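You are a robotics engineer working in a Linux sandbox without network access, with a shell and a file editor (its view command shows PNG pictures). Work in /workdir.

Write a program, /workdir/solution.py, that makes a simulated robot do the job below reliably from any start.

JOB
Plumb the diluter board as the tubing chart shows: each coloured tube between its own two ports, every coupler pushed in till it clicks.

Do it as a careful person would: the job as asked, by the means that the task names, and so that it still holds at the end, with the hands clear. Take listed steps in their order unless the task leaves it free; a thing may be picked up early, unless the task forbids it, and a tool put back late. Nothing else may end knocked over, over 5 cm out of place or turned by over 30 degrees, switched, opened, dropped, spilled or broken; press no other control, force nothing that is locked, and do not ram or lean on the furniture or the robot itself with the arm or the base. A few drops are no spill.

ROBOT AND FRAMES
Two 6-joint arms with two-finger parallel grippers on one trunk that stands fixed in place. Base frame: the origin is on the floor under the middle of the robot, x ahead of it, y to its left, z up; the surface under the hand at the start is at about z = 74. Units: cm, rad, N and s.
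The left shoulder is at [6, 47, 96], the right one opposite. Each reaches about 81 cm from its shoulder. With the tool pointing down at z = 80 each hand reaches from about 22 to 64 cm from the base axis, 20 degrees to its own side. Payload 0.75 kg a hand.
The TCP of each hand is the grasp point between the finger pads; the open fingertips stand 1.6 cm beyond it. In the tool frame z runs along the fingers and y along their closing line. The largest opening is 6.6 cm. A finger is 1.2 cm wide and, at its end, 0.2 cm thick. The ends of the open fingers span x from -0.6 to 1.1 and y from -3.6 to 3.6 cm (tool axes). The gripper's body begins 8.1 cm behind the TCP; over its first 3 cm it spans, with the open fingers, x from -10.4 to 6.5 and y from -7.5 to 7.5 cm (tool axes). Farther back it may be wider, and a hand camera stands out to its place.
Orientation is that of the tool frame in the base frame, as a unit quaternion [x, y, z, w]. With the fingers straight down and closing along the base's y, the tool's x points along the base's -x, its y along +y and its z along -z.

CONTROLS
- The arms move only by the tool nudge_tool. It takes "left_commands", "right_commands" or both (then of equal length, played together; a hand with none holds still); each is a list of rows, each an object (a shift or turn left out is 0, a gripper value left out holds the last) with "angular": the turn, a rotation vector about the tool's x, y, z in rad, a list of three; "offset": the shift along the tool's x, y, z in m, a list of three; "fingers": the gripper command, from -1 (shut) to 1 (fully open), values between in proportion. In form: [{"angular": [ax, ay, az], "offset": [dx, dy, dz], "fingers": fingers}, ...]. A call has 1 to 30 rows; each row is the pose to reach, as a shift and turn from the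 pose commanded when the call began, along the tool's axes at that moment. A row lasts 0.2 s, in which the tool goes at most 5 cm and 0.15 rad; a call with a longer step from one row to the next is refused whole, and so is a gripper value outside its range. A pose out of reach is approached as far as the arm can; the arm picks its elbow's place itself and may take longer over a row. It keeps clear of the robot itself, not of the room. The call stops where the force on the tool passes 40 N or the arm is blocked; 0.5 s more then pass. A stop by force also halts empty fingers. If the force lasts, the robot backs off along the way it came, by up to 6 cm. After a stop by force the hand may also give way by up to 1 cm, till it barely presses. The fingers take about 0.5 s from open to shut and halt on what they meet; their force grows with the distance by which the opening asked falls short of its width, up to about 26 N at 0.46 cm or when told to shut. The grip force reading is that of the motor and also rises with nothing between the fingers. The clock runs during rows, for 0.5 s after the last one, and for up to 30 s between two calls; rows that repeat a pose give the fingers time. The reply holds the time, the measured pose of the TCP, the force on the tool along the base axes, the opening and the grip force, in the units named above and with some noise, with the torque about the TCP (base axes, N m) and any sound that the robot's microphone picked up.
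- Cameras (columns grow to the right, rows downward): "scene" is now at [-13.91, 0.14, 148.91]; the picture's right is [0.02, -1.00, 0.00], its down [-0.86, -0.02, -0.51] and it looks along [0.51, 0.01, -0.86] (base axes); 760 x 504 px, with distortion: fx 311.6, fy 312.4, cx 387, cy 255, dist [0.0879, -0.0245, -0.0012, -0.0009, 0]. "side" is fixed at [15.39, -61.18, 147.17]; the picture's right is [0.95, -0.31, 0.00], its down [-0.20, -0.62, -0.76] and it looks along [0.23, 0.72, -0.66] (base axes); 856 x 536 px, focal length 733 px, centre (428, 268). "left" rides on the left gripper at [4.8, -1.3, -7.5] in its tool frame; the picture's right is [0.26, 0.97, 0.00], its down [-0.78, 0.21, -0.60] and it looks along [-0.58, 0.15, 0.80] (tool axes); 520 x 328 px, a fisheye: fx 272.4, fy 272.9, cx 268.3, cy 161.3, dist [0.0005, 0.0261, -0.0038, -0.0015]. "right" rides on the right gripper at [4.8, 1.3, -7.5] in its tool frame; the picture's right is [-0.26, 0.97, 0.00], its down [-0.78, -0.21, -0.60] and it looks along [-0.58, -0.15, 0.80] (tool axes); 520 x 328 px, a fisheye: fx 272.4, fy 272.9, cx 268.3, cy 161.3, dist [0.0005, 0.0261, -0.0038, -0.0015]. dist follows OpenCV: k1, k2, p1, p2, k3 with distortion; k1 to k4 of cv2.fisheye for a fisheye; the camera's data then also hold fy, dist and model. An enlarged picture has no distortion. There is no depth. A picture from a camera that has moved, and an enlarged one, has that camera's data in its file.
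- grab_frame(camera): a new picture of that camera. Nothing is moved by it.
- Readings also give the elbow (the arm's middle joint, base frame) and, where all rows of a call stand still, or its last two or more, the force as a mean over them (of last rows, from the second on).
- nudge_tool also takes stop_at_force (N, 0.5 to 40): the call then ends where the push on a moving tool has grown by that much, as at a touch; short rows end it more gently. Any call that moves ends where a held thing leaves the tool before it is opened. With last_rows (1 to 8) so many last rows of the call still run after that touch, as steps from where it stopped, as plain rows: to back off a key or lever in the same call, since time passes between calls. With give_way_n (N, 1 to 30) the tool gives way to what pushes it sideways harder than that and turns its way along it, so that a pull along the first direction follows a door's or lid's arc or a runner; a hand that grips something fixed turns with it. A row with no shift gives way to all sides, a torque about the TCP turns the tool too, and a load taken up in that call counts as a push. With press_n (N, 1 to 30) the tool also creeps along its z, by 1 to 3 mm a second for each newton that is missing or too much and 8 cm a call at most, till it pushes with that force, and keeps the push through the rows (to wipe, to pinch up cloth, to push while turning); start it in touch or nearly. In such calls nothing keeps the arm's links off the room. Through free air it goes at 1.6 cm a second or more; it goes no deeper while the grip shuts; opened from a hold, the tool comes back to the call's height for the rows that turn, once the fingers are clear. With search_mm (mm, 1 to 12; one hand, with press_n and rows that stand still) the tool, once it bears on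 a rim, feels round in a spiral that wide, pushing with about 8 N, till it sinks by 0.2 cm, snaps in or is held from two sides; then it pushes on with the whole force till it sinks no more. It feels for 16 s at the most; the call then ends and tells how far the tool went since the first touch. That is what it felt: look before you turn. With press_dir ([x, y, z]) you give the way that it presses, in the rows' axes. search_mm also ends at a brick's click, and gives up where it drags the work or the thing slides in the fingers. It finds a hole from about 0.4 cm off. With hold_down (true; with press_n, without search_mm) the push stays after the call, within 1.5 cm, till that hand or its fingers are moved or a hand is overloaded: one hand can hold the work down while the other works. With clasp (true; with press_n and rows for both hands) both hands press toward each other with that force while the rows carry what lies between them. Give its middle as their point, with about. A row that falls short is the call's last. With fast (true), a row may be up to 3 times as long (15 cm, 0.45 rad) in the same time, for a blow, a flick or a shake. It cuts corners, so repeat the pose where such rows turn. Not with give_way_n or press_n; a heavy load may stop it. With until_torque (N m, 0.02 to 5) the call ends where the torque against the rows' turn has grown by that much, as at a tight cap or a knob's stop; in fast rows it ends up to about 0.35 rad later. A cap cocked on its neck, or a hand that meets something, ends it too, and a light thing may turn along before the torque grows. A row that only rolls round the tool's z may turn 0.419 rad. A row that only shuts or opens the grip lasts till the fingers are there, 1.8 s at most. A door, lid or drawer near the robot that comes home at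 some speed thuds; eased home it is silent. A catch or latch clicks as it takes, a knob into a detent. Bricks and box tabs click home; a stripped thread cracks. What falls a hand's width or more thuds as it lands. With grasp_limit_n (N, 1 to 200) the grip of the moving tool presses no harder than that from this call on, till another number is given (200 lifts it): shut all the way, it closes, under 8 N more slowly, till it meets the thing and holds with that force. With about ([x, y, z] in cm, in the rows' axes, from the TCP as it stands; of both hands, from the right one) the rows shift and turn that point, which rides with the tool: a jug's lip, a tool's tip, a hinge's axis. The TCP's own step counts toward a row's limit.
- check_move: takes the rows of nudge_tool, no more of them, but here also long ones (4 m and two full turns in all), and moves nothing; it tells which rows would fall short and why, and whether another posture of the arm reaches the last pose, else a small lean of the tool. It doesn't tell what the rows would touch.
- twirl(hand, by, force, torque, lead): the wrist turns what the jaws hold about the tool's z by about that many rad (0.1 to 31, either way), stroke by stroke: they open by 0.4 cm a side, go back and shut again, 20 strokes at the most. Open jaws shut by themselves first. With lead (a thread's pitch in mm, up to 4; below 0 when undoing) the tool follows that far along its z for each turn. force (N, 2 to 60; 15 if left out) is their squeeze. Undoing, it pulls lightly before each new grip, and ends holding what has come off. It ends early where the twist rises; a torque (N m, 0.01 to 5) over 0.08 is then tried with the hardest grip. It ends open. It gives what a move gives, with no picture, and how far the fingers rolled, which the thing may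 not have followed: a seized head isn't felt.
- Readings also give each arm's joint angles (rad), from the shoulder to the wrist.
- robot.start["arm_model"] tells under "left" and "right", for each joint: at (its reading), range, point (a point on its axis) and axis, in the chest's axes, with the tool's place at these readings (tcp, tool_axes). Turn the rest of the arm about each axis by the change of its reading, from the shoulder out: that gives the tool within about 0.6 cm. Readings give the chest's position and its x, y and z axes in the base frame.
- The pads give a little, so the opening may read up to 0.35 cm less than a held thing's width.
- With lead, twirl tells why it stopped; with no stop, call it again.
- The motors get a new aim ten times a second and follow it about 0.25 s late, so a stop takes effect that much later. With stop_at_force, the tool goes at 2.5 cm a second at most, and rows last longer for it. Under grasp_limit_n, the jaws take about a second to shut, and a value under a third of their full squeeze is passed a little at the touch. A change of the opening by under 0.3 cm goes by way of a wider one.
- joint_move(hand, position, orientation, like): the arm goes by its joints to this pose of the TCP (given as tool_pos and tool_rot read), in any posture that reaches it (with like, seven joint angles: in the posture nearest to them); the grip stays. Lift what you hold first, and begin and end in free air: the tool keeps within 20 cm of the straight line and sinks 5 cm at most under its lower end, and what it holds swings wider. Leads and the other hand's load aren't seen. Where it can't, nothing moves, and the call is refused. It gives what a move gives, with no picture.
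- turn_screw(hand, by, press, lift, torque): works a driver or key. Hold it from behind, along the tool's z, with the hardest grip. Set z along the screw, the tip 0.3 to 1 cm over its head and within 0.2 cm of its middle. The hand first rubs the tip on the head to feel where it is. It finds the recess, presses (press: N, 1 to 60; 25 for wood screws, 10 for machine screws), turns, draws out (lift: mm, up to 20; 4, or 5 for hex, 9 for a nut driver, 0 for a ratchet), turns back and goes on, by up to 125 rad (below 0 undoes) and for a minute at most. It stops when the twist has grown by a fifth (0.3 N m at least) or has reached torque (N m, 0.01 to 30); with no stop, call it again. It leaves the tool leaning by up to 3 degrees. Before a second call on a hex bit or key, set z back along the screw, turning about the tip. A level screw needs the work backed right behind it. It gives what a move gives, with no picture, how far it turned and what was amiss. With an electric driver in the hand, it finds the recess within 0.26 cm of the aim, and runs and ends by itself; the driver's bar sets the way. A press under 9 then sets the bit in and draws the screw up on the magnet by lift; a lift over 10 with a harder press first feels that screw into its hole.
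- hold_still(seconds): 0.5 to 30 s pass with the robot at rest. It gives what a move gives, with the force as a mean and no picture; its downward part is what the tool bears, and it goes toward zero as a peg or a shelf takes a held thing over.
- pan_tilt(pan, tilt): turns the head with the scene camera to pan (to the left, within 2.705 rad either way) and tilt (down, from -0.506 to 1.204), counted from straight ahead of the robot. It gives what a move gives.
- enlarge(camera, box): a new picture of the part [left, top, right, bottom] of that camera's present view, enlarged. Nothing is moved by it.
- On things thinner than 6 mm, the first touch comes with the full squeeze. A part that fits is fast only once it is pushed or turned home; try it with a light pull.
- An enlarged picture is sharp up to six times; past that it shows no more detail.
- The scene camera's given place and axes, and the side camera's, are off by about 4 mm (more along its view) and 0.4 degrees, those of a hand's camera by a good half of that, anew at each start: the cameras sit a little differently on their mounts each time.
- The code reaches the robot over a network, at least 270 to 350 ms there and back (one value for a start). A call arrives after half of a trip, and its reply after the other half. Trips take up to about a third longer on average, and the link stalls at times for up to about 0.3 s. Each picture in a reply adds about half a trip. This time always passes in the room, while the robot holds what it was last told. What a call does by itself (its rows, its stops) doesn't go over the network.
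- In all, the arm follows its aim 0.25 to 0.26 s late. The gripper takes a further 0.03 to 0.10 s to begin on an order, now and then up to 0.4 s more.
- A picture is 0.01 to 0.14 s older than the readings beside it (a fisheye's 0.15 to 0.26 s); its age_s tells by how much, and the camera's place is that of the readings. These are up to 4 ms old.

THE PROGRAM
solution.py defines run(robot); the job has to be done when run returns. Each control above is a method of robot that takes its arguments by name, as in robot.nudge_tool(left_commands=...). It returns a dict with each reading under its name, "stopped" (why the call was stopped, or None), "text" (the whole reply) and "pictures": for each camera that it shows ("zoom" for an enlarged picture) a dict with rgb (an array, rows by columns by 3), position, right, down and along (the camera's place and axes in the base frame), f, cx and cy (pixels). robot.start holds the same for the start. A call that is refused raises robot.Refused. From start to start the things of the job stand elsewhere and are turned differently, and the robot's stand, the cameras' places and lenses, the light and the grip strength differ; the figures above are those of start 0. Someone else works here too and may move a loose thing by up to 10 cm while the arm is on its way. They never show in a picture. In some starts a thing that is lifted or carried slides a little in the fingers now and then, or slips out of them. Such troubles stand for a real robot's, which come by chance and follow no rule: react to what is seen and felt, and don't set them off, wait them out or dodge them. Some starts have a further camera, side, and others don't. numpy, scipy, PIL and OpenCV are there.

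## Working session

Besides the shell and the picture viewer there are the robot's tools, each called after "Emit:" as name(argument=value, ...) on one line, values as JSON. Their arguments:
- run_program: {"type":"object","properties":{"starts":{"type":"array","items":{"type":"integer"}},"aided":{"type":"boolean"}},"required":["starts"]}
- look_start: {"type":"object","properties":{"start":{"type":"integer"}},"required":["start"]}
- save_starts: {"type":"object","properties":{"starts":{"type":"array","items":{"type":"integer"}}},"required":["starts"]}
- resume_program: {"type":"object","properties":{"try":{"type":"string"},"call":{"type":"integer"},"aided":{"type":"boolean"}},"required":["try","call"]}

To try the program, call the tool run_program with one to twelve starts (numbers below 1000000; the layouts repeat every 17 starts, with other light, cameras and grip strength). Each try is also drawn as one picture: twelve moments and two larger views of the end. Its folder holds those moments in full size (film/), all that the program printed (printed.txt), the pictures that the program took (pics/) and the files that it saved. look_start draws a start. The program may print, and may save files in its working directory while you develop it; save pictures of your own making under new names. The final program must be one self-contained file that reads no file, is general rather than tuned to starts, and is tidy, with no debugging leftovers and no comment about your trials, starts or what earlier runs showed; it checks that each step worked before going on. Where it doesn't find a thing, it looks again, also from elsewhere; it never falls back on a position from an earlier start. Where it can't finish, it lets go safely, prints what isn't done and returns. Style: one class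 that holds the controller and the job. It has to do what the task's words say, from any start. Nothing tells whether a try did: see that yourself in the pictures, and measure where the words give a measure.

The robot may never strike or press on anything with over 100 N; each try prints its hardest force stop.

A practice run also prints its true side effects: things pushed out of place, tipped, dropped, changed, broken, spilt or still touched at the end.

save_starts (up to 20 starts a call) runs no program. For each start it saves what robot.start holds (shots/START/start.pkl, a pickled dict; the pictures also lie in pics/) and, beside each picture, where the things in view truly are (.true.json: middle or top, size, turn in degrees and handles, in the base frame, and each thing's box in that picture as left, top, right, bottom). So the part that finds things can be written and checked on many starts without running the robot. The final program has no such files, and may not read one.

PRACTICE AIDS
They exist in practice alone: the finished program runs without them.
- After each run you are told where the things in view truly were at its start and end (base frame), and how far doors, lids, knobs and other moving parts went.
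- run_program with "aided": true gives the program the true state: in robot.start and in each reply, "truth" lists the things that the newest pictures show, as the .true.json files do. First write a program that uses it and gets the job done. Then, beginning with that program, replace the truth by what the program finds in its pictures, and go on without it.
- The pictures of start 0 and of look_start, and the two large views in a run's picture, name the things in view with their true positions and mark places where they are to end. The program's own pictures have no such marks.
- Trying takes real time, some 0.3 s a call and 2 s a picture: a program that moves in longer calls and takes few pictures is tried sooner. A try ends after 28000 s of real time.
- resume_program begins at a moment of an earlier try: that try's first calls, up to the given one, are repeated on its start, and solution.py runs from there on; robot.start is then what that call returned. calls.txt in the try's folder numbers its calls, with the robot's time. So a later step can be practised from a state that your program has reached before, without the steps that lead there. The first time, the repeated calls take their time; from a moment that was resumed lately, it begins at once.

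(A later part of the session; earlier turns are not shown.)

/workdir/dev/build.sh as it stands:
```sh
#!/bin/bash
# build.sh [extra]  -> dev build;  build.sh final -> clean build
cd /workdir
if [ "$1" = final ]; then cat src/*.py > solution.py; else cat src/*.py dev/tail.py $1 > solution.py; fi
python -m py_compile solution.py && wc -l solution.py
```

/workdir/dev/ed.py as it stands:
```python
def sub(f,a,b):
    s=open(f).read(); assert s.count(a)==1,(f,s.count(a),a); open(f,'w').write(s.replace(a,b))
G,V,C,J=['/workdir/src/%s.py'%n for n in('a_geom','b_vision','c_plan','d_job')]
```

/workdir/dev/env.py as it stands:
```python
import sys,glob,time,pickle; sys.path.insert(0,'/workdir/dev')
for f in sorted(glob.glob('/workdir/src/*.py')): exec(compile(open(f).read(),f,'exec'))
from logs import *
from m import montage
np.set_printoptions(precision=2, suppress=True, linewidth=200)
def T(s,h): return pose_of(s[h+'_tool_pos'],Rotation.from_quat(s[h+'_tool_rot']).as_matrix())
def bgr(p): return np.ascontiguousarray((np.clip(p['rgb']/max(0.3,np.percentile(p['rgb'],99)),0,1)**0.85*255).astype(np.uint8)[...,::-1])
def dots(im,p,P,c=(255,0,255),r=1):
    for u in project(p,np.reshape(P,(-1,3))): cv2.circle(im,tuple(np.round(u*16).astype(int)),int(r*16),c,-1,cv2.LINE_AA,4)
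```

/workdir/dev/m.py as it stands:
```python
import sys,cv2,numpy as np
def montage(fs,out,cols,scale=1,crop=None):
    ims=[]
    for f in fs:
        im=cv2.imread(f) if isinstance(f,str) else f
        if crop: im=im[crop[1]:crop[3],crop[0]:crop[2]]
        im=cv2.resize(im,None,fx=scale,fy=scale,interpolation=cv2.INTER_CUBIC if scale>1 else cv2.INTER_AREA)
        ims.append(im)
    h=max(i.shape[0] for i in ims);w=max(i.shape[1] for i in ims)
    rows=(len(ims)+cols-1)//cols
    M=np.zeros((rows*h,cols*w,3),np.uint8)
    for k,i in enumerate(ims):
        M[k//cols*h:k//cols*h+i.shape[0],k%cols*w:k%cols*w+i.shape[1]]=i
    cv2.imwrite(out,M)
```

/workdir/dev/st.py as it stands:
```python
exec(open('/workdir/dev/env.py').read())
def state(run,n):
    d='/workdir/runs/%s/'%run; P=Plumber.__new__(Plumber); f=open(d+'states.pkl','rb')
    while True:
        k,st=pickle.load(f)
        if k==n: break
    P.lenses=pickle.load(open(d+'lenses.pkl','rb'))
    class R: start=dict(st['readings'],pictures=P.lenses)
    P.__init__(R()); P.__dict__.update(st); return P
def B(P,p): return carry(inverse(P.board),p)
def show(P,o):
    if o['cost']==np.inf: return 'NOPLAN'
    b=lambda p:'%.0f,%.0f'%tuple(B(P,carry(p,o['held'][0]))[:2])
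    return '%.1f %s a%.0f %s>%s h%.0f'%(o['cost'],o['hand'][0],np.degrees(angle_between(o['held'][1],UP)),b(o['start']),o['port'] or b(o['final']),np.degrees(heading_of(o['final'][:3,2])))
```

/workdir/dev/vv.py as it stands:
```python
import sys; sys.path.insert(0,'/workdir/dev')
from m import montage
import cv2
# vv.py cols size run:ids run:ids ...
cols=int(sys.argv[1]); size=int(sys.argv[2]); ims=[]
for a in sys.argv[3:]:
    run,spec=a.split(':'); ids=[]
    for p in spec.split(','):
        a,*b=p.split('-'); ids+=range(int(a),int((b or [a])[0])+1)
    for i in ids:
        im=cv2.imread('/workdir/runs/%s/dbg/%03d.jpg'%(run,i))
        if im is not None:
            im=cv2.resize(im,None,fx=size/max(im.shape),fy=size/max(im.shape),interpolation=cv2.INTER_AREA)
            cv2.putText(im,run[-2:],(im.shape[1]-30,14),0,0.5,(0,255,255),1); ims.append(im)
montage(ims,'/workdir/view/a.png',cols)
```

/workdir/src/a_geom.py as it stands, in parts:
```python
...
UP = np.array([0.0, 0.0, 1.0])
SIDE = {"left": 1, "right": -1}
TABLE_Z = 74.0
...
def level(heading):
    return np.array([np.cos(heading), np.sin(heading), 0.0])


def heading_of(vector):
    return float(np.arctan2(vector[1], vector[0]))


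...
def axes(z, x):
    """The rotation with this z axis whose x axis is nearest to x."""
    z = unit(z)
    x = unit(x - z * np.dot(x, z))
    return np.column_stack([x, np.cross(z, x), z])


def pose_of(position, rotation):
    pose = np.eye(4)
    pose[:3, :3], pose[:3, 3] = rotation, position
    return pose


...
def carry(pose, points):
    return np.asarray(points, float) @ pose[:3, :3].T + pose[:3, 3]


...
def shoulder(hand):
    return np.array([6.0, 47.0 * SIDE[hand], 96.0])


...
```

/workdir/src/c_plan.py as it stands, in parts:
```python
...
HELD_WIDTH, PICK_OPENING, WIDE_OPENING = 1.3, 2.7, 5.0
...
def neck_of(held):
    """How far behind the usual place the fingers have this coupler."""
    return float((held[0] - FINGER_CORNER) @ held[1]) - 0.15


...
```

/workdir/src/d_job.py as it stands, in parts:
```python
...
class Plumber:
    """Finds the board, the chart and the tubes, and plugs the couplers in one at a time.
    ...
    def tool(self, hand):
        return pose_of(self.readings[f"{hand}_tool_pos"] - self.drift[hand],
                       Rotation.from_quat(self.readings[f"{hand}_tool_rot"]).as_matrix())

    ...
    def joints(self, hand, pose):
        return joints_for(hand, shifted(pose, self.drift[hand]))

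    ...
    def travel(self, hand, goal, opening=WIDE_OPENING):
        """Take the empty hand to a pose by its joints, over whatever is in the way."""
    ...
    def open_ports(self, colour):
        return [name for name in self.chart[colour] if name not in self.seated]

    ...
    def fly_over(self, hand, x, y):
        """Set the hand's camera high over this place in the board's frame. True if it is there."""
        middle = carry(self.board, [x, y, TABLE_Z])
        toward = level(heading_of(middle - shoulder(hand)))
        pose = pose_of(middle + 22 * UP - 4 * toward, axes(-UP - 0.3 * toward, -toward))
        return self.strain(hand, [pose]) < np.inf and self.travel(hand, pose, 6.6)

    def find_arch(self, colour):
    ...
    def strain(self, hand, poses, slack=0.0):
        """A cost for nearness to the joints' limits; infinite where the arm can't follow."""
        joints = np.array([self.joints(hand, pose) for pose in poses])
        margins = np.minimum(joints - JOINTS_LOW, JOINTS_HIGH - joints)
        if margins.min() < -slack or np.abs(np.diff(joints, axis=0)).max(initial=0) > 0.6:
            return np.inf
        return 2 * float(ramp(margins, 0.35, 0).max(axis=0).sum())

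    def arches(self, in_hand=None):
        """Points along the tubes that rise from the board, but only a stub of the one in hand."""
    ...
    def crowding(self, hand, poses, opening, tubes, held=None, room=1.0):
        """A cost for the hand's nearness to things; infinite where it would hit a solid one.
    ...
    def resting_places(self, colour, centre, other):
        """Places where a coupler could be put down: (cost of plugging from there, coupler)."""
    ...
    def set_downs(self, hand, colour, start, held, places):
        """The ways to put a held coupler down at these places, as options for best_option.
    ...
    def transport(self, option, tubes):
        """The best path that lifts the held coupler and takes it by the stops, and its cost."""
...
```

View /workdir/view/a.png

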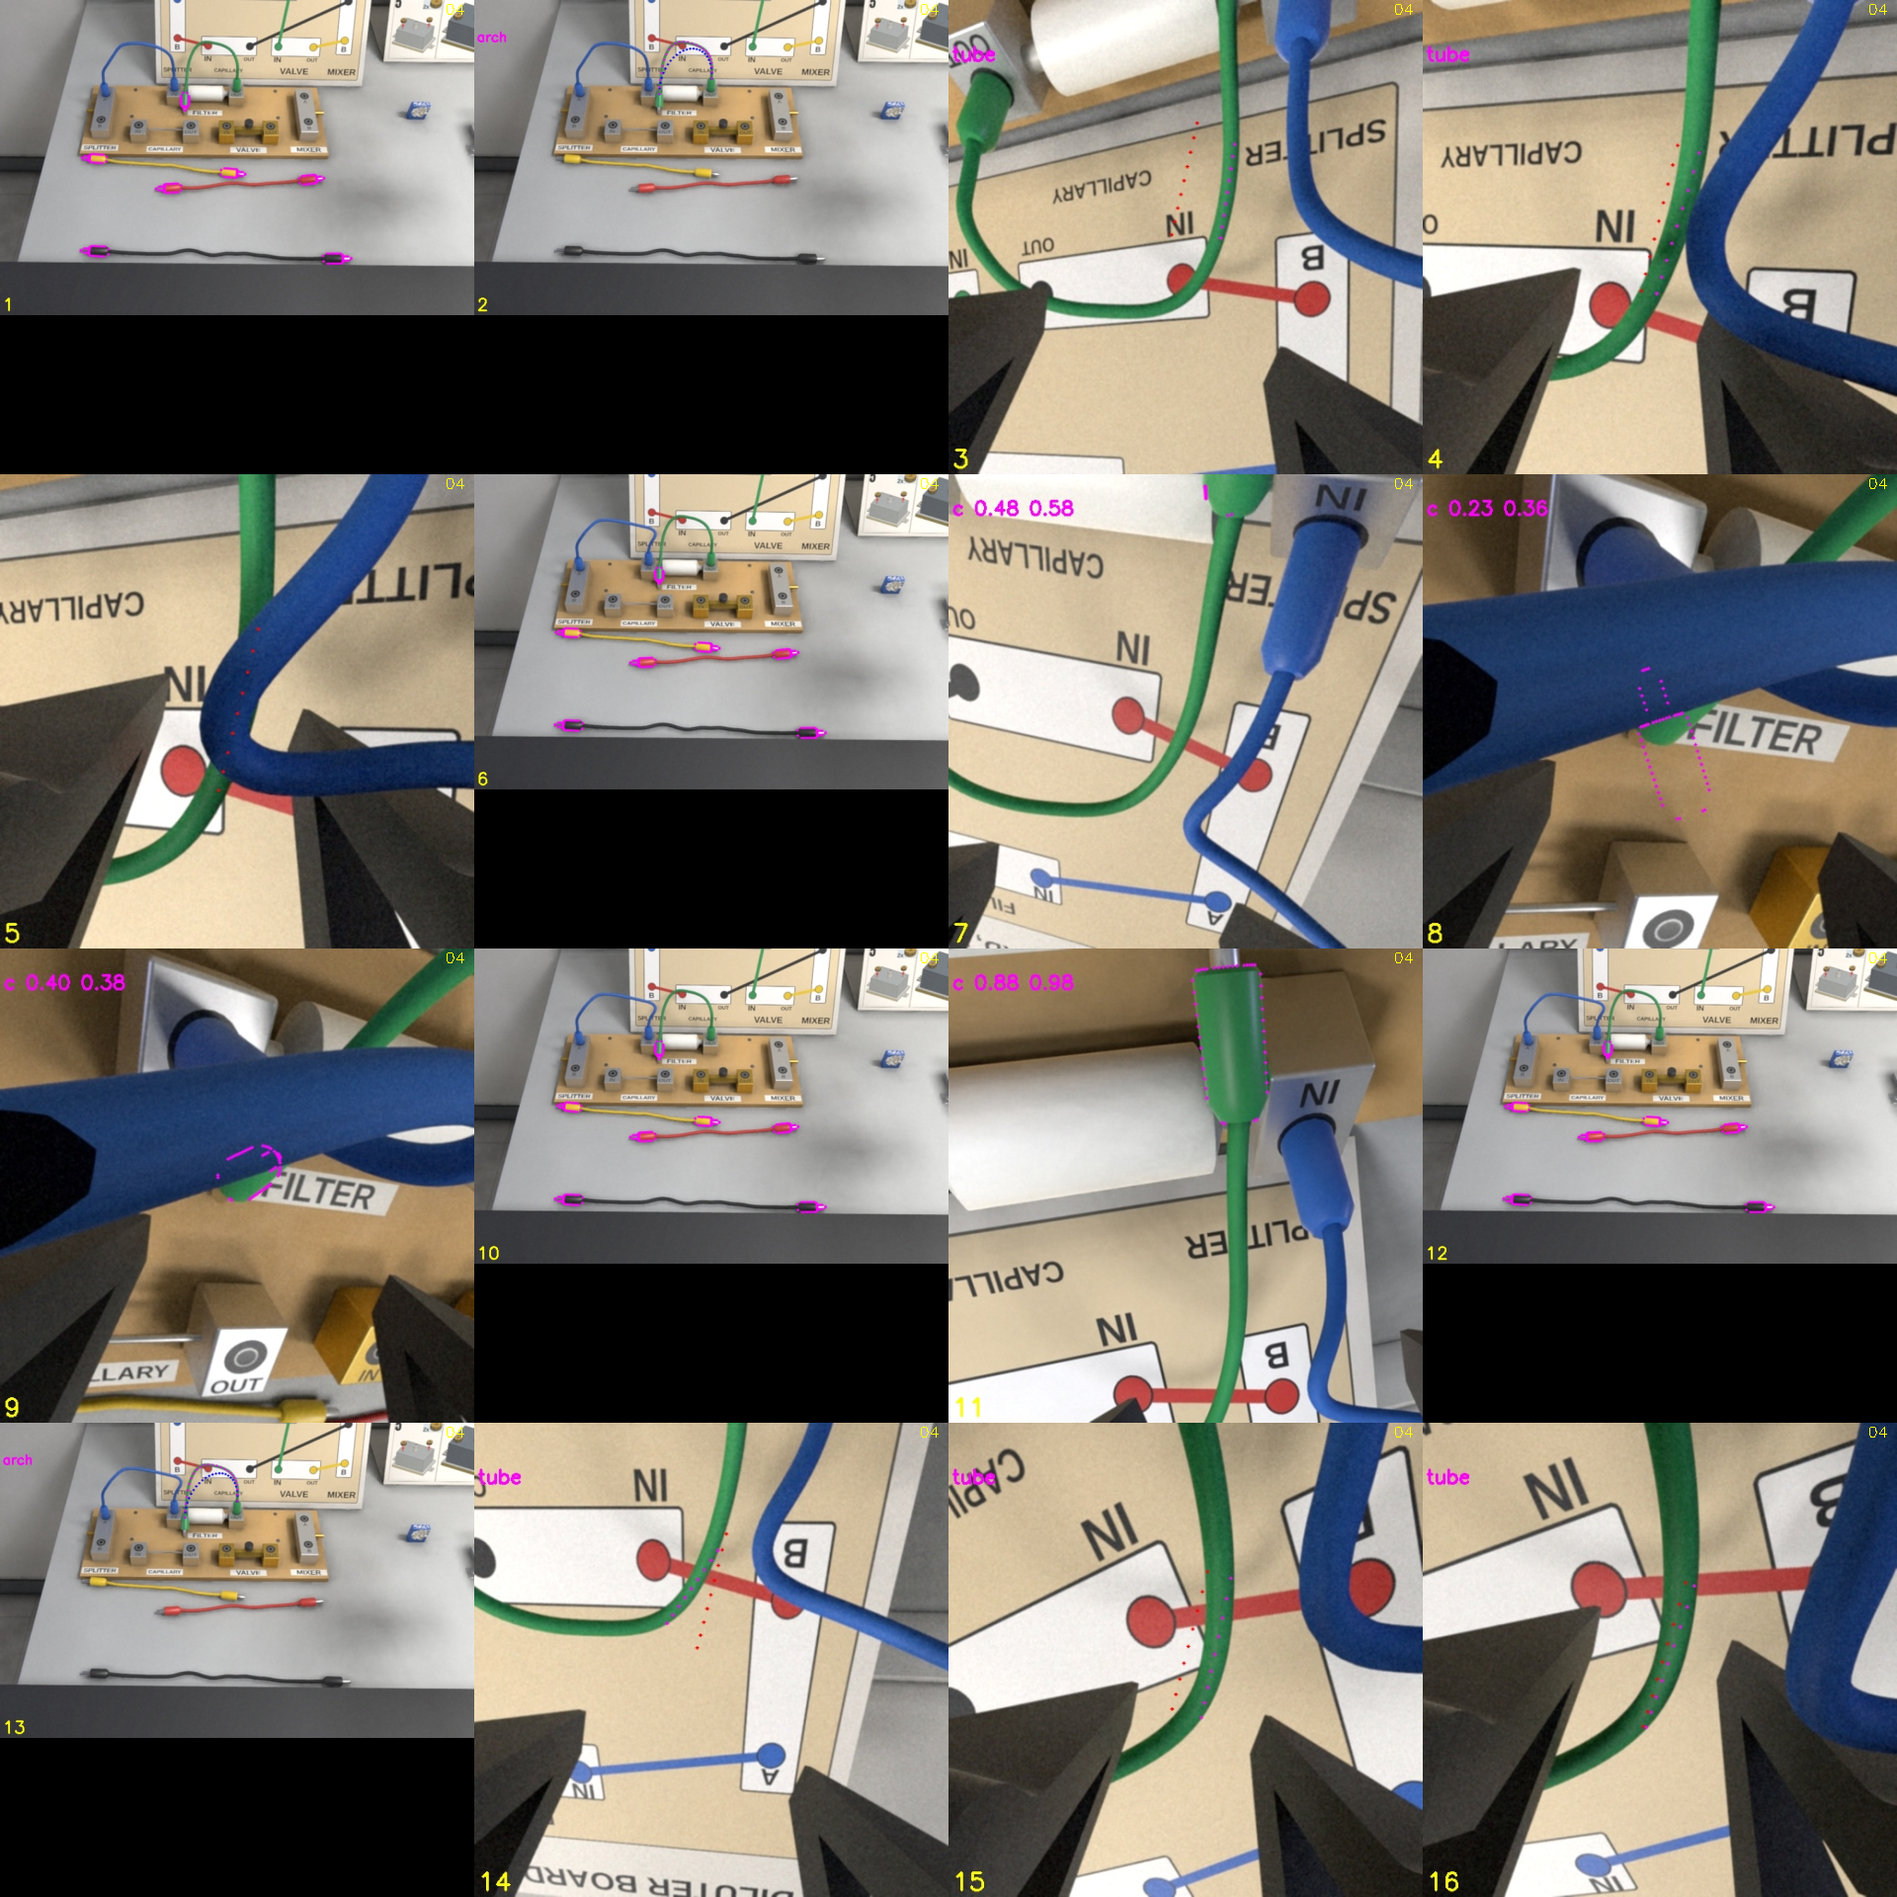

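```bash
cd /workdir; cat > dev/c12.py <<'EOF'
exec(open('/workdir/dev/st.py').read())
P=state('034_start68004',206)
print(B(P,np.zeros(3)),P.board[:3,3])
for hand in SIDE:
  for h,back,tilt in ((22,4,0.3),(22,8,0),(22,10,-0.2),(20,8,0.1)):
    out=[]
    for x in (-22,-10,-3,3):
      row=''
      for y in (18,10,0,-8,-16,-24,-32):
        middle = carry(P.board, [x, y, TABLE_Z]); toward = level(heading_of(middle - shoulder(hand)))
        pose = pose_of(middle + h * UP - back * toward, axes(-UP - tilt * toward, -toward))
        row+='#' if P.strain(hand,[pose])==np.inf else ('c' if P.crowding(hand,[pose],6.6,[])==np.inf else '.')
      out.append(row)
    print(hand,h,back,tilt,out)
hand='left'; start=P.tool(hand); print(P.held,neck_of(P.held),start[:3,3],P.joints(hand,start))
places=P.resting_places('green',carry(start,P.held[0]),None); print([(round(c,1),B(P,k[0])) for c,k in places])
ops=list(P.set_downs(hand,'green',start,P.held,places)); print([o['cost'] for o in ops])
print('start crowd',P.crowding(hand,[start],HELD_WIDTH,[]),P.crowding(hand,[start],HELD_WIDTH,[],P.held))
for o in ops:
    if o['cost']<np.inf: print(P.transport(o,P.arches('green'))[0])
EOF
python dev/c12.py
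```

```text
[-50.38  -1.69   0.  ] [50.39  1.21  0.  ]
left 22 4 0.3 ['...###.', '..###..', '.####..', '####..#']
left 22 8 0 ['.......', '.......', '.......', '.......']
left 22 10 -0.2 ['.......', '.......', '.......', '.......']
left 20 8 0.1 ['.......', '.......', '.......', '.......']
right 22 4 0.3 ['##.....', '###....', '.###...', '.####..']
right 22 8 0 ['.......', '.......', '.......', '.......']
right 22 10 -0.2 ['.......', '.......', '.......', '.......']
right 20 8 0.1 ['.......', '.......', '.......', '.......']
(array([9.79, 0.  , 0.69]), array([ 1.  ,  0.  , -0.01])) 9.098629724844727 [58.52  2.98 84.74] [ 0.84  0.98  1.03 -1.19  0.55  0.99]
[(np.float64(2.3), array([-12.51,  -6.17,  75.68])), (np.float64(4.0), array([-11.41, -12.08,  75.68])), (np.float64(4.5), array([-11.53,  -0.24,  75.68]))]
[np.float64(11.812586369239126), np.float64(inf), np.float64(11.773917654510669)]
start crowd 0.0 0.10611442413094041
1.6532831698245252
0.9912661231465814
```

```bash
cd /workdir; python dev/s.py 034_start68004 529 550 | cut -c1-200; python dev/vv.py 3 640 034_start68004:17,18,29
```

```text
===== 034_start68004
529.2 #202 drive l 12 to [56.97 2.68 85.98] err [-0.05 -0.03 0.32] dq (0, -8, 3, 6, -1, -1) w 2.73 F (-6, 7, 2) 
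529.2 #203 fit_tube pic15 green at [58.38 3.10 84.18] d [0.12 0.48 0.32] ax [-0.35 0.58 -0.74]
532.0 #204 drive l 7 to [58.38 2.98 84.56] err [0.02 -0.02 0.10] dq (-1, -2, 1, 2, -3, -5) w 2.73 F (-5, 8, 4) 
532.0 #205 fit_tube pic16 green at [58.45 3.17 84.23] d [0.07 0.07 0.05] ax [-0.34 0.60 -0.73]
533.8 #206 grip l 0 -> 0.34 32.70
533.8 #206 < pick True 
533.8 #206 > put_down left green [67.24 -15.61 77.60]
539.4 #207 drive l 21 to [43.81 -0.72 84.37] err [0.13 0.06 0.35] dq (-3, -7, 5, -9, -3, 5) w 0.34 F (1, 0, 3) 
539.4 #207 < put_down None 
539.4 #207 > let_go left
540.8 #208 grip l 2.70 -> 2.75 0.10
542.4 #209 drive l 4 to [40.83 0.46 87.98] err [-0.02 0.04 -0.13] dq (0, 1, 4, -7, -2, 11) w 2.75 F (4, -7, -4) 
542.4 #209 < let_go None 
549.3 #210 drive l 30 to [28.00 45.00 102.00] err [-0.08 -0.12 0.10] dq (5, -7, 2, 1, -1, 1) w 5.04 F (4, 0, 1) 
549.3 #210 < advance None 
549.3 #211 seen green pic17 [55.49 11.45 76.82] [0.25 0.52 -0.82] true-seen [0.41 0.05 0.08]
549.3 #211 seen red pic17 [35.02 7.28 74.74] [-0.04 1.00 -0.00] true-seen [0.38 -0.18 -0.04]
549.3 #211 seen red pic17 [36.87 -17.29 74.74] [0.12 -0.99 -0.00] true-seen [0.63 -0.51 -0.04]
549.3 #211 seen yellow pic17 [38.13 -3.74 74.74] [-0.08 -1.00 -0.00] true-seen [0.47 -0.36 -0.04]
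549.3 #211 seen yellow pic17 [41.23 20.94 74.74] [0.03 1.00 -0.00] true-seen [0.17 -0.24 -0.04]
549.3 #211 seen black pic17 [22.40 -19.42 74.74] [0.01 -1.00 -0.00] true-seen [0.40 -0.68 -0.04]
549.3 #211 seen black pic17 [23.59 18.18 74.74] [0.05 1.00 -0.00] true-seen [0.11 -0.28 -0.04]
549.3 #211 > advance green PLAN 7.9 l a52 5,10>valve in h-20
549.3 #211 > approach green PLAN 7.9 l a52 5,10>valve in h-20
```

View /workdir/view/a.png

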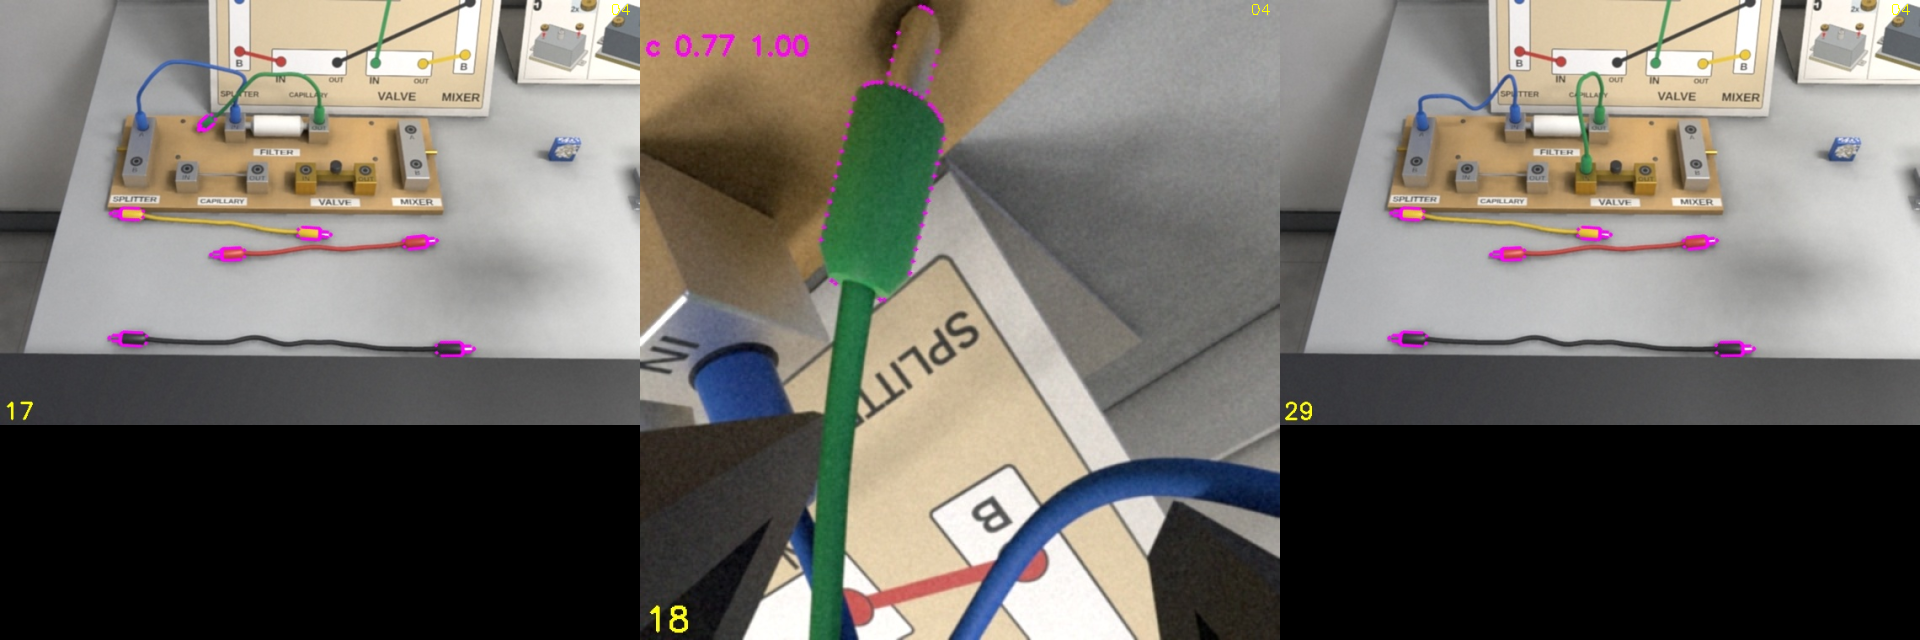

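```bash
cd /workdir; cat > /tmp/e.py <<'EOF'
exec(open('/workdir/dev/ed.py').read())
sub(J,'''        pose = pose_of(middle + 22 * UP - 4 * toward, axes(-UP - 0.3 * toward, -toward))
        return self.strain(hand, [pose]) < np.inf and self.travel(hand, pose, 6.6)
''','''        for tilt in (0.3, 0.15, 0):
            pose = pose_of(middle + 22 * UP - 4 * toward, axes(-UP - tilt * toward, -toward))
            if self.strain(hand, [pose]) < np.inf:
                return self.travel(hand, pose, 6.6)
        return False
''')
EOF
python /tmp/e.py
cat > dev/forcearch.py <<'EOF'

# ---- dev: take each tube by its arch once, after its first coupler is in
_adv0 = Plumber.advance
def advance(self, colour, plan):
    before = len(self.open_ports(colour)); _adv0(self, colour, plan)
    if before == 2 and len(self.open_ports(colour)) == 1: self.misses[colour] = 2
Plumber.advance = advance
EOF
dev/build.sh dev/forcearch.py
```

```text
2000 solution.py
```

Emit:
run_program(starts=[68004,3,7,10], aided=true)

```text
start 68004: the program ran to its end; ended at 1187 s after 492 calls; force stops 0; side effects: none; picture: runs/035_start68004/film.png
truly, at the start (base frame, cm): black tube middle [23.4, -1.1, 74.3]; black coupler middle [23.7, 17.9, 74.7], turned -1.0 degrees; black coupler middle [22.8, -20.1, 74.7], turned -1.0 degrees; blue tube middle [29.0, -3.5, 74.3]; blue coupler middle [27.3, 11.4, 74.7], turned 6.0 degrees; blue coupler middle [30.4, -18.4, 74.7], turned 6.0 degrees; green tube middle [30.2, 5.9, 74.4]; green coupler middle [28.1, 19.2, 74.7], turned 9.0 degrees; green coupler middle [32.1, -7.5, 74.7], turned 9.0 degrees; red tube middle [36.5, -5.4, 74.4]; red coupler middle [35.4, 7.1, 74.7], turned 5.0 degrees; red coupler middle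 [37.5, -17.8, 74.7], turned 5.0 degrees; yellow tube middle [40.1, 8.3, 74.4]; yellow coupler middle [41.4, 20.7, 74.7], turned -7.0 degrees; yellow coupler middle [38.6, -4.1, 74.7], turned -7.0 degrees
truly, at the end (base frame, cm): black tube middle [50.7, -6.9, 87.3]; black coupler middle [46.6, 3.5, 78.7], turned 17.0 degrees; black coupler middle [54.2, -18.0, 78.7], turned -78.0 degrees; blue tube middle [55.1, 13.0, 86.3]; blue coupler middle [54.2, 20.0, 78.7], turned -71.0 degrees; blue coupler middle [55.8, 7.0, 78.7], turned 175.0 degrees; green tube middle [51.9, -4.4, 85.8]; green coupler middle [55.8, -5.0, 78.7], turned -48.0 degrees; green coupler middle [46.6, -3.0, 78.7], turned -70.0 degrees; red tube middle [47.2, 16.0, 85.5]; red coupler middle [47.8, 20.0, 78.7], turned -90.0 degrees; red coupler middle [46.6, 13.0, 78.7], turned -107.0 degrees; yellow tube middle [47.3, -13.9, 85.5]; yellow coupler middle [46.6, -11.0, 78.7], turned -31.0 degrees; yellow coupler middle [47.8, -18.0, 78.7], turned -59.0 degrees; thumb nut middle [41.7, -52.8, 82.8], turned -90.0 degrees
All ten couplers clicked home.
t=1185 calls=492 pics=161

start 3: the program ran to its end; ended at 1002 s after 418 calls; force stops 0; side effects: none; picture: runs/035_start3/film.png
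truly, at the start (base frame, cm): black tube middle [28.6, 7.2, 74.3]; black coupler middle [28.1, 26.2, 74.7], turned 1.0 degrees; black coupler middle [28.7, -11.8, 74.7], turned 1.0 degrees; blue tube middle [32.4, -4.2, 74.3]; blue coupler middle [33.8, 10.8, 74.7], turned -6.0 degrees; blue coupler middle [30.8, -19.1, 74.7], turned -6.0 degrees; green tube middle [38.1, 10.2, 74.4]; green coupler middle [38.8, 23.6, 74.7], turned -4.0 degrees; green coupler middle [37.2, -3.3, 74.7], turned -4.0 degrees; red tube middle [43.8, -13.6, 74.4]; red coupler middle [42.3, -1.2, 74.7], turned 9.0 degrees; red coupler middle [43.7, -26.1, 74.7], turned -4.0 degrees; yellow tube middle [40.6, -2.6, 74.4]; yellow coupler middle [43.8, 9.5, 74.7], turned -15.0 degrees; yellow coupler middle [37.3, -14.6, 74.7], turned -15.0 degrees
truly, at the end (base frame, cm): black tube middle [55.7, -6.8, 87.2]; black coupler middle [51.6, 3.5, 78.7], turned 61.0 degrees; black coupler middle [59.2, -18.0, 78.7], turned -88.0 degrees; blue tube middle [60.2, 12.8, 86.3]; blue coupler middle [59.2, 20.0, 78.7], turned -45.0 degrees; blue coupler middle [60.8, 7.0, 78.7], turned 163.0 degrees; green tube middle [57.0, -4.0, 85.8]; green coupler middle [51.6, -3.0, 78.7], turned -51.0 degrees; green coupler middle [60.8, -5.0, 78.7], turned -131.0 degrees; red tube middle [52.4, 16.0, 85.5]; red coupler middle [52.8, 20.0, 78.7], turned -66.0 degrees; red coupler middle [51.6, 13.0, 78.7], turned -104.0 degrees; yellow tube middle [52.4, -13.8, 85.5]; yellow coupler middle [51.6, -11.0, 78.7], turned 12.0 degrees; yellow coupler middle [52.8, -18.0, 78.7], turned -66.0 degrees; thumb nut middle [46.7, -52.8, 82.8], turned -90.0 degrees
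All ten couplers clicked home.
t=1000 calls=418 pics=138

start 7: the program ran to its end; ended at 1387 s after 566 calls; force stops 0; side effects: none; picture: runs/035_start7/film.png
truly, at the start (base frame, cm): black tube middle [24.9, -0.2, 74.3]; black coupler middle [24.9, 18.8, 74.7], turned -1.0 degrees; black coupler middle [24.5, -19.2, 74.7], turned -1.0 degrees; blue tube middle [40.2, -12.6, 74.3]; blue coupler middle [41.3, 2.3, 74.7], turned -6.0 degrees; blue coupler middle [39.1, -27.6, 74.7], turned -4.0 degrees; green tube middle [34.5, 11.6, 74.6]; green coupler middle [39.1, 24.3, 74.7], turned -22.0 degrees; green coupler middle [29.3, -0.9, 74.7], turned 159.0 degrees; red tube middle [35.2, -9.5, 74.4]; red coupler middle [35.8, 3.0, 74.7], turned -3.0 degrees; red coupler middle [34.5, -22.0, 74.7], turned -3.0 degrees; yellow tube middle [34.9, 11.7, 74.4]; yellow coupler middle [31.7, 23.8, 74.7], turned 15.0 degrees; yellow coupler middle [37.9, -0.4, 74.7], turned 14.0 degrees; crusted mirror middle [52.5, -40.0, 76.0], turned -90.0 degrees
truly, at the end (base frame, cm): black tube middle [50.8, -6.7, 87.1]; black coupler middle [46.6, 3.5, 78.7], turned 117.0 degrees; black coupler middle [54.2, -18.0, 78.7], turned -84.0 degrees; blue tube middle [55.1, 14.1, 86.3]; blue coupler middle [54.2, 20.0, 78.7], turned 84.0 degrees; blue coupler middle [55.8, 7.0, 78.7], turned -103.0 degrees; green tube middle [51.3, -4.6, 85.8]; green coupler middle [46.6, -3.0, 78.7], turned 28.0 degrees; green coupler middle [55.8, -5.0, 78.7], turned 163.0 degrees; red tube middle [47.5, 17.2, 85.4]; red coupler middle [47.8, 20.1, 78.7], turned -17.0 degrees; red coupler middle [46.6, 13.0, 78.7], turned -83.0 degrees; yellow tube middle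 [47.4, -13.9, 85.5]; yellow coupler middle [46.6, -11.0, 78.7], turned -13.0 degrees; yellow coupler middle [47.8, -18.0, 78.7], turned -64.0 degrees; thumb nut middle [41.7, -52.8, 82.8], turned -90.0 degrees
All ten couplers clicked home.
t=1386 calls=566 pics=189

start 10: the program ran to its end; ended at 1046 s after 448 calls; force stops 0; side effects: none; picture: runs/035_start10/film.png
truly, at the start (base frame, cm): black tube middle [28.1, -2.3, 74.3]; black coupler middle [28.2, 16.7, 74.7], turned -1.0 degrees; black coupler middle [27.7, -21.3, 74.7], turned -1.0 degrees; blue tube middle [32.4, 2.4, 74.3]; blue coupler middle [32.6, 17.4, 74.7], turned -1.0 degrees; blue coupler middle [32.0, -12.6, 74.7], turned -1.0 degrees; green tube middle [39.5, 10.6, 74.4]; green coupler middle [41.3, 24.0, 74.7], turned -8.0 degrees; green coupler middle [37.4, -2.7, 74.7], turned -8.0 degrees; red tube middle [40.2, -7.5, 74.4]; red coupler middle [40.6, 4.9, 74.7], turned -2.0 degrees; red coupler middle [39.7, -20.0, 74.7], turned -2.0 degrees; yellow tube middle [44.6, 2.7, 74.4]; yellow coupler middle [44.7, 15.2, 74.7], turned 0.0 degrees; yellow coupler middle [44.5, -9.8, 74.7], turned 0.0 degrees
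truly, at the end (base frame, cm): black tube middle [55.8, -6.7, 87.2]; black coupler middle [51.6, 3.5, 78.7], turned 34.0 degrees; black coupler middle [59.2, -18.0, 78.7], turned -94.0 degrees; blue tube middle [60.2, 12.9, 86.3]; blue coupler middle [59.2, 20.0, 78.7], turned -56.0 degrees; blue coupler middle [60.8, 7.0, 78.7], turned -153.0 degrees; green tube middle [56.8, -3.9, 85.8]; green coupler middle [51.6, -3.0, 78.7], turned -52.0 degrees; green coupler middle [60.8, -5.0, 78.7], turned -92.0 degrees; red tube middle [52.4, 16.0, 85.5]; red coupler middle [52.8, 20.0, 78.7], turned -64.0 degrees; red coupler middle [51.6, 13.0, 78.7], turned -117.0 degrees; yellow tube middle [52.5, -13.9, 85.5]; yellow coupler middle [51.6, -11.0, 78.7], turned -18.0 degrees; yellow coupler middle [52.8, -18.0, 78.7], turned -72.0 degrees; thumb nut middle [46.7, -52.8, 82.8], turned -90.0 degrees
All ten couplers clicked home.
t=1044 calls=448 pics=148
```

```bash
cd /workdir; for s in 68004 3 7 10; do python dev/s.py 035_start$s 0 3000 '> advance|fit_tube|fit_arch|grip . 0|STOPPED|< approach None|plug False|> search' | cut -c1-150 | grep -v "fit_tube.* at " | awk '{ $2=""; print }' | cut -c1-110; done
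```

```text
===== 
43.5  > advance blue PLAN 11.2 l neck3 a90 -23,10>-23,22 h93
85.0  grip l 0 -> 0.40 33.40
104.3  > advance blue PLAN 3.1 l a52 -21,22>splitter A h-80
127.9  grip l 0 -> 1.27 33.30
178.1  fit_arch (pic21, pic22) apex [47.97 14.56 85.23] -> [49.39 13.78 85.84] [48.04 12.63 85.11] [45.46 10.5
178.1  > advance blue PLAN 17.7 l neck10 a70 -13,3>-15,12 h20
200.7  grip l 0 -> 0.36 33.00
216.3  > advance blue PLAN 2.7 l a52 -14,9>filter in h10
239.5  grip l 0 -> 1.30 32.90
269.7  > advance green PLAN 7.4 l a52 -24,18>valve in h-90
317.0  grip r 0 -> 1.27 33.10
338.0  > advance green PLAN 5.5 r a52 -14,-25>valve in h90
356.5  grip r 0 -> 1.27 32.70
409.7  fit_arch (pic51, pic52) apex [43.63 2.88 86.40] -> [40.80 9.04 84.26] [39.74 10.46 81.45] [39.47 11.52 
409.7  > advance green PLAN 17.3 l neck5 a52 -11,13>-21,2 h-20
426.9  grip l 0 -> 0.34 32.90
442.1  > advance green PLAN 14.4 l a52 -10,14>filter out h-70
473.1  grip l 0 -> 1.27 33.30
515.1  > advance black PLAN 7.5 r a90 -28,-21>-15,-31 h-75
542.5  grip r 0 -> 1.32 32.70
561.2  > advance black PLAN 1.9 r a52 -15,-31>mixer A h80
578.2  grip r 0 -> 0.00 24.90
592.2  grip r 0 -> 1.27 33.10
648.9  fit_arch (pic84, pic85) apex [45.32 -11.06 87.14] -> [47.76 -9.97 86.60] [45.12 -7.56 85.10] [41.36 -4.
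648.9  > advance black PLAN 16.1 r neck11 a52 -19,-0>-16,-3 h-40
667.9  grip r 0 -> 0.42 33.20
684.5  > advance black PLAN 1.5 l a52 -13,-2>capillary out h-10
710.1  grip l 0 -> 1.27 32.60
741.0  > advance red PLAN 5.0 l a90 -15,6>-23,22 h105
774.8  grip l 0 -> 1.27 33.00
795.0  > advance red PLAN 2.3 l a52 -22,22>splitter B h-100
812.1  grip l 0 -> 1.27 33.30
853.6  fit_arch (pic113, pic114) apex [45.19 14.57 84.52] -> [44.94 12.99 84.42] [44.13 11.20 82.83] [43.23 9.
853.6  > advance red PLAN 11.9 l neck7 a52 -10,2>-15,9 h40
871.5  grip l 0 -> 0.38 33.10
887.5  > advance red PLAN 0.9 l a52 -11,4>capillary in h20
912.2  grip l 0 -> 1.33 33.10
947.3  > advance yellow PLAN 7.6 r a115 -12,-5>-15,-25 h82
979.0  grip r 0 -> 1.27 33.00
1005.1  > advance yellow PLAN 2.8 r a52 -18,-30>mixer B h100
1021.8  grip r 0 -> 1.27 33.10
1100.7  fit_arch (pic145, pic146) apex [45.32 -11.94 84.81] -> [45.50 -11.65 84.90] [44.64 -9.55 83.90] [43.74
1100.7  > advance yellow PLAN 13.1 r neck7 a52 -9,-2>-16,-9 h-40
1118.5  grip r 0 -> 0.43 32.90
1134.1  > advance yellow PLAN 1.0 r a52 -9,-3>valve out h-10
1156.2  grip r 0 -> 1.27 33.20
===== 
50.1  > advance blue PLAN 5.9 l a90 -22,10>-23,22 h87
89.8  grip l 0 -> 1.29 24.90
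108.1  > advance blue PLAN 3.3 l a52 -23,22>splitter A h-70
129.5  grip l 0 -> 1.29 24.50
176.6  fit_arch (pic22, pic23) apex [53.16 16.06 86.03] -> [54.76 14.75 86.14] [53.14 13.61 85.09] [50.28 11.9
176.6  > advance blue PLAN 17.6 l neck10 a52 -14,5>-15,12 h20
191.3  grip l 0 -> 0.42 25.00
204.8  > advance blue PLAN 3.1 l a52 -13,6>filter in h0
231.1  grip l 0 -> 1.29 24.70
274.1  > advance green PLAN 6.1 l a52 -17,23>valve in h-80
293.1  grip l 0 -> 1.29 24.70
340.8  fit_arch (pic47, pic48) apex [48.46 -8.03 85.22] -> [49.03 -9.70 85.36] [48.13 -11.40 83.90] [46.85 -13
340.8  > advance green PLAN 16.5 r neck8 a52 -13,-22>-18,-15 h40
356.5  grip r 0 -> 0.46 25.40
370.9  > advance green PLAN 3.6 r a52 -12,-21>filter out h70
391.1  grip r 0 -> 1.33 24.80
425.9  > advance black PLAN 4.0 r a52 -28,-13>mixer A h70
444.2  grip r 0 -> 1.29 24.80
499.4  fit_arch (pic69, pic70) apex [51.73 -8.79 86.91] -> [54.88 -9.20 87.41] [52.47 -6.37 86.57] [48.98 -2.8
499.4  > advance black PLAN 19.9 r neck13 a52 -16,4>-16,-3 h-40
515.1  grip r 0 -> 0.49 25.20
530.6  > advance black PLAN 2.5 l a52 -13,-5>capillary out h-10
555.2  grip l 0 -> 1.33 25.10
585.1  > advance yellow PLAN 4.7 r a90 -19,-16>-15,-31 h-92
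619.0  grip r 0 -> 1.29 25.40
643.6  > advance yellow PLAN 1.6 r a52 -15,-31>mixer B h90
661.2  grip r 0 -> 1.29 24.60
709.0  fit_arch (pic96, pic97) apex [49.67 -12.54 86.10] -> [49.85 -11.87 86.03] [49.05 -10.17 84.72] [47.55 -
709.0  > advance yellow PLAN 12.1 r neck8 a70 -14,-6>-16,-9 h-40
732.1  grip r 0 -> 0.42 24.70
748.4  > advance yellow PLAN 0.7 r a52 -13,-7>valve out h-10
766.5  grip r 0 -> 1.29 25.30
799.1  > advance red PLAN 8.0 l a115 -14,-2>-15,22 h-87
826.4  grip l 0 -> 1.29 24.50
850.4  > advance red PLAN 3.5 l a52 -15,22>splitter B h-90
870.1  grip l 0 -> 1.29 24.80
914.6  fit_arch (pic122, pic123) apex [51.31 15.28 84.48] -> [52.09 14.69 84.00] [51.60 12.89 82.44] [50.67 10
914.6  > advance red PLAN 12.9 l neck7 a52 -8,2>-16,8 h40
930.8  grip l 0 -> 0.46 24.80
946.3  > advance red PLAN 0.9 l a52 -9,3>capillary in h10
966.9  grip l 0 -> 1.33 25.30
===== 
53.8  > advance blue PLAN 15.3 r a52 -12,-28>filter in h70
79.8  grip r 0 -> 1.28 32.80
126.1  fit_arch (pic18, pic19) apex [48.77 11.72 85.86] -> [49.26 12.71 85.89] [47.68 14.87 84.46] [45.41 16.9
126.1  > advance blue PLAN 15.8 l neck9 a52 -10,21>-13,13 h-20
144.1  grip l 0 -> 0.46 33.10
157.9  > advance blue PLAN 1.4 l a52 -13,14>splitter A h0
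177.8  grip l 0 -> 1.30 33.00
207.4  > advance green PLAN 6.3 l a52 -12,23>valve in h-90
235.0  grip l 0 -> 1.28 32.60
285.8  fit_arch (pic41, pic42) apex [40.40 -7.53 86.54] -> [41.66 -8.29 85.87] [40.20 -10.44 84.42] [38.23 -12
285.8  > advance green PLAN 15.1 r neck8 a52 -17,-16>-13,-19 h60
306.4  grip r 0 -> 0.46 32.70
320.7  > advance green PLAN 2.4 r a52 -16,-17>filter out h80
350.7  grip r 0 -> 1.34 33.00
399.5  > advance black PLAN 3.6 r a52 -26,-20>mixer A h80
423.7  grip r 0 -> 1.30 32.90
468.9  fit_arch (pic71, pic72) apex [45.54 -8.27 86.10] -> [51.57 -10.10 83.63] [48.78 -7.37 82.86] [44.61 -3.
468.9  > advance black PLAN 20.3 r neck13 a90 -15,5>-16,-3 h-40
485.8  grip r 0 -> 0.40 33.10
502.2  > advance black PLAN 1.3 l a52 -13,-6>capillary out h-10
536.5  < approach None
546.0  > advance black PLAN 1.4 r a52 -13,-6>capillary out h10
612.0  fit_arch (pic87, pic88) apex [46.44 -9.17 88.78] -> [48.77 -7.61 87.74] [46.42 -5.43 86.00] [43.30 -3.6
612.0  > advance black PLAN 19.2 r neck10 a70 -15,-1>-16,-3 h-40
625.9  fit_tube pic91 black NONE
634.7  > advance black PLAN 1.3 l a52 -13,-6>capillary out h-10
645.7  < approach None
657.3  > advance black PLAN 1.4 r a52 -13,-6>capillary out h10
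695.0  < approach None
714.4  fit_arch (pic100, pic101) apex [45.29 -9.33 89.34] -> [50.42 -7.95 86.62] [48.14 -5.59 85.17] [44.45 -3
714.4  > advance black PLAN 23.1 l neck11 a115 -16,-2>-16,-3 h-40
748.6  fit_tube pic106 black NONE
758.6  > advance black PLAN 1.4 r a52 -13,-6>capillary out h10
811.3  > advance black PLAN 1.4 r a52 -13,-6>capillary out h10
833.0  < approach None
850.9  fit_arch (pic118, pic119) apex [45.91 -9.16 89.03] -> [48.64 -7.61 87.90] [46.28 -5.44 86.25] [43.08 -3
850.9  > advance black PLAN 19.3 r neck10 a52 -15,-1>-16,-3 h-40
875.4  grip r 0 -> 0.44 33.10
894.1  > advance red PLAN 7.9 r a52 -16,-23>capillary in h80
923.3  grip r 0 -> 1.28 32.80
963.2  fit_arch (pic134, pic135) apex [43.29 17.66 85.12] -> [43.68 18.66 84.22] [43.99 20.94 82.44] [43.45 23
963.2  > advance red PLAN 14.2 l neck7 a52 -9,28>-17,22 h-40
978.8  grip l 0 -> 0.44 32.90
995.8  > advance red PLAN 0.4 l a52 -9,27>splitter B h-90
1014.2  grip l 0 -> 1.28 33.10
1048.9  > advance yellow PLAN 16.0 r a90 -11,-2>-15,-25 h-89
1090.7  grip r 0 -> 1.30 32.90
1118.7  > advance yellow PLAN 10.5 r a52 -14,-26>mixer B h100
1154.5  grip r 0 -> 1.28 33.30
1208.2  fit_arch (pic160, pic161) apex [44.05 -12.64 84.84] -> [45.16 -12.71 84.39] [44.42 -10.54 83.29] [43.3
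1208.2  > advance yellow PLAN 23.9 r neck8 a70 -9,-2>-18,-13 h-20
1239.4  grip r 0 -> 0.42 32.70
1260.0  > advance yellow PLAN 2.0 r a52 -9,-3>valve out h-20
1279.4  grip r 0 -> 1.34 32.40
1318.3  > advance black PLAN 2.0 r a52 -24,-11>capillary out h10
1347.4  grip r 0 -> 1.32 33.20
===== 
47.7  > advance blue PLAN 4.7 l a52 -23,16>splitter A h-80
67.4  grip l 0 -> 1.27 32.80
131.2  fit_arch (pic20, pic21) apex [53.05 13.89 84.76] -> [57.29 14.57 84.00] [55.50 12.70 83.50] [52.35 10.1
131.2  > advance blue PLAN 19.0 l neck10 a90 -12,2>-15,12 h20
153.8  grip l 0 -> 0.36 32.90
171.4  > advance blue PLAN 3.4 l a52 -13,13>filter in h0
192.6  grip l 0 -> 1.27 33.50
223.6  > advance green PLAN 6.5 l a52 -14,23>valve in h-80
246.2  grip l 0 -> 1.27 33.50
298.9  fit_arch (pic43, pic44) apex [50.35 -9.71 84.30] -> [52.53 -10.89 83.34] [52.31 -13.15 81.74] [51.53 -1
298.9  > advance green PLAN 18.0 r neck7 a90 -7,-24>-13,-19 h60
315.9  grip r 0 -> 0.36 33.20
335.8  > advance green PLAN 3.5 r a52 -9,-21>filter out h70
355.6  grip r 0 -> 1.27 33.00
401.8  > advance black PLAN 2.3 r a52 -28,-22>mixer A h70
419.8  grip r 0 -> 1.27 33.50
484.5  fit_arch (pic72, pic73) apex [50.55 -10.60 86.60] -> [53.81 -10.18 85.89] [50.48 -7.95 85.05] [46.37 -5
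484.5  > advance black PLAN 18.7 r neck11 a52 -20,0>-16,-3 h-40
500.3  grip r 0 -> 0.44 32.70
517.4  > advance black PLAN 1.5 l a52 -15,-2>capillary out h-80
571.0  grip r 0 -> 1.25 32.70
602.1  > advance yellow PLAN 5.5 r a115 -11,-12>-15,-31 h88
637.6  grip r 0 -> 1.27 33.00
663.0  > advance yellow PLAN 2.8 r a52 -13,-32>mixer B h90
688.1  grip r 0 -> 1.27 32.90
733.2  fit_arch (pic103, pic104) apex [50.59 -11.87 85.08] -> [51.93 -12.59 84.93] [51.29 -10.73 84.13] [50.13
733.2  > advance yellow PLAN 14.1 r neck8 a52 -9,-2>-15,-9 h-40
751.6  grip r 0 -> 0.42 33.10
767.2  > advance yellow PLAN 1.4 r a52 -9,-4>valve out h-10
789.5  grip r 0 -> 1.35 32.60
826.8  > advance red PLAN 6.3 l a115 -15,4>-15,22 h-91
860.7  grip l 0 -> 1.27 33.60
884.3  > advance red PLAN 3.2 l a52 -13,22>splitter B h-90
904.0  grip l 0 -> 1.27 32.70
948.5  fit_arch (pic131, pic132) apex [50.44 13.88 84.49] -> [53.07 14.52 83.35] [52.45 12.73 82.15] [51.01 10
948.5  > advance red PLAN 13.9 l neck8 a70 -10,1>-16,9 h40
964.6  grip l 0 -> 0.39 32.80
981.4  > advance red PLAN 0.8 l a52 -9,4>capillary in h10
1001.7  grip l 0 -> 1.35 33.10
```

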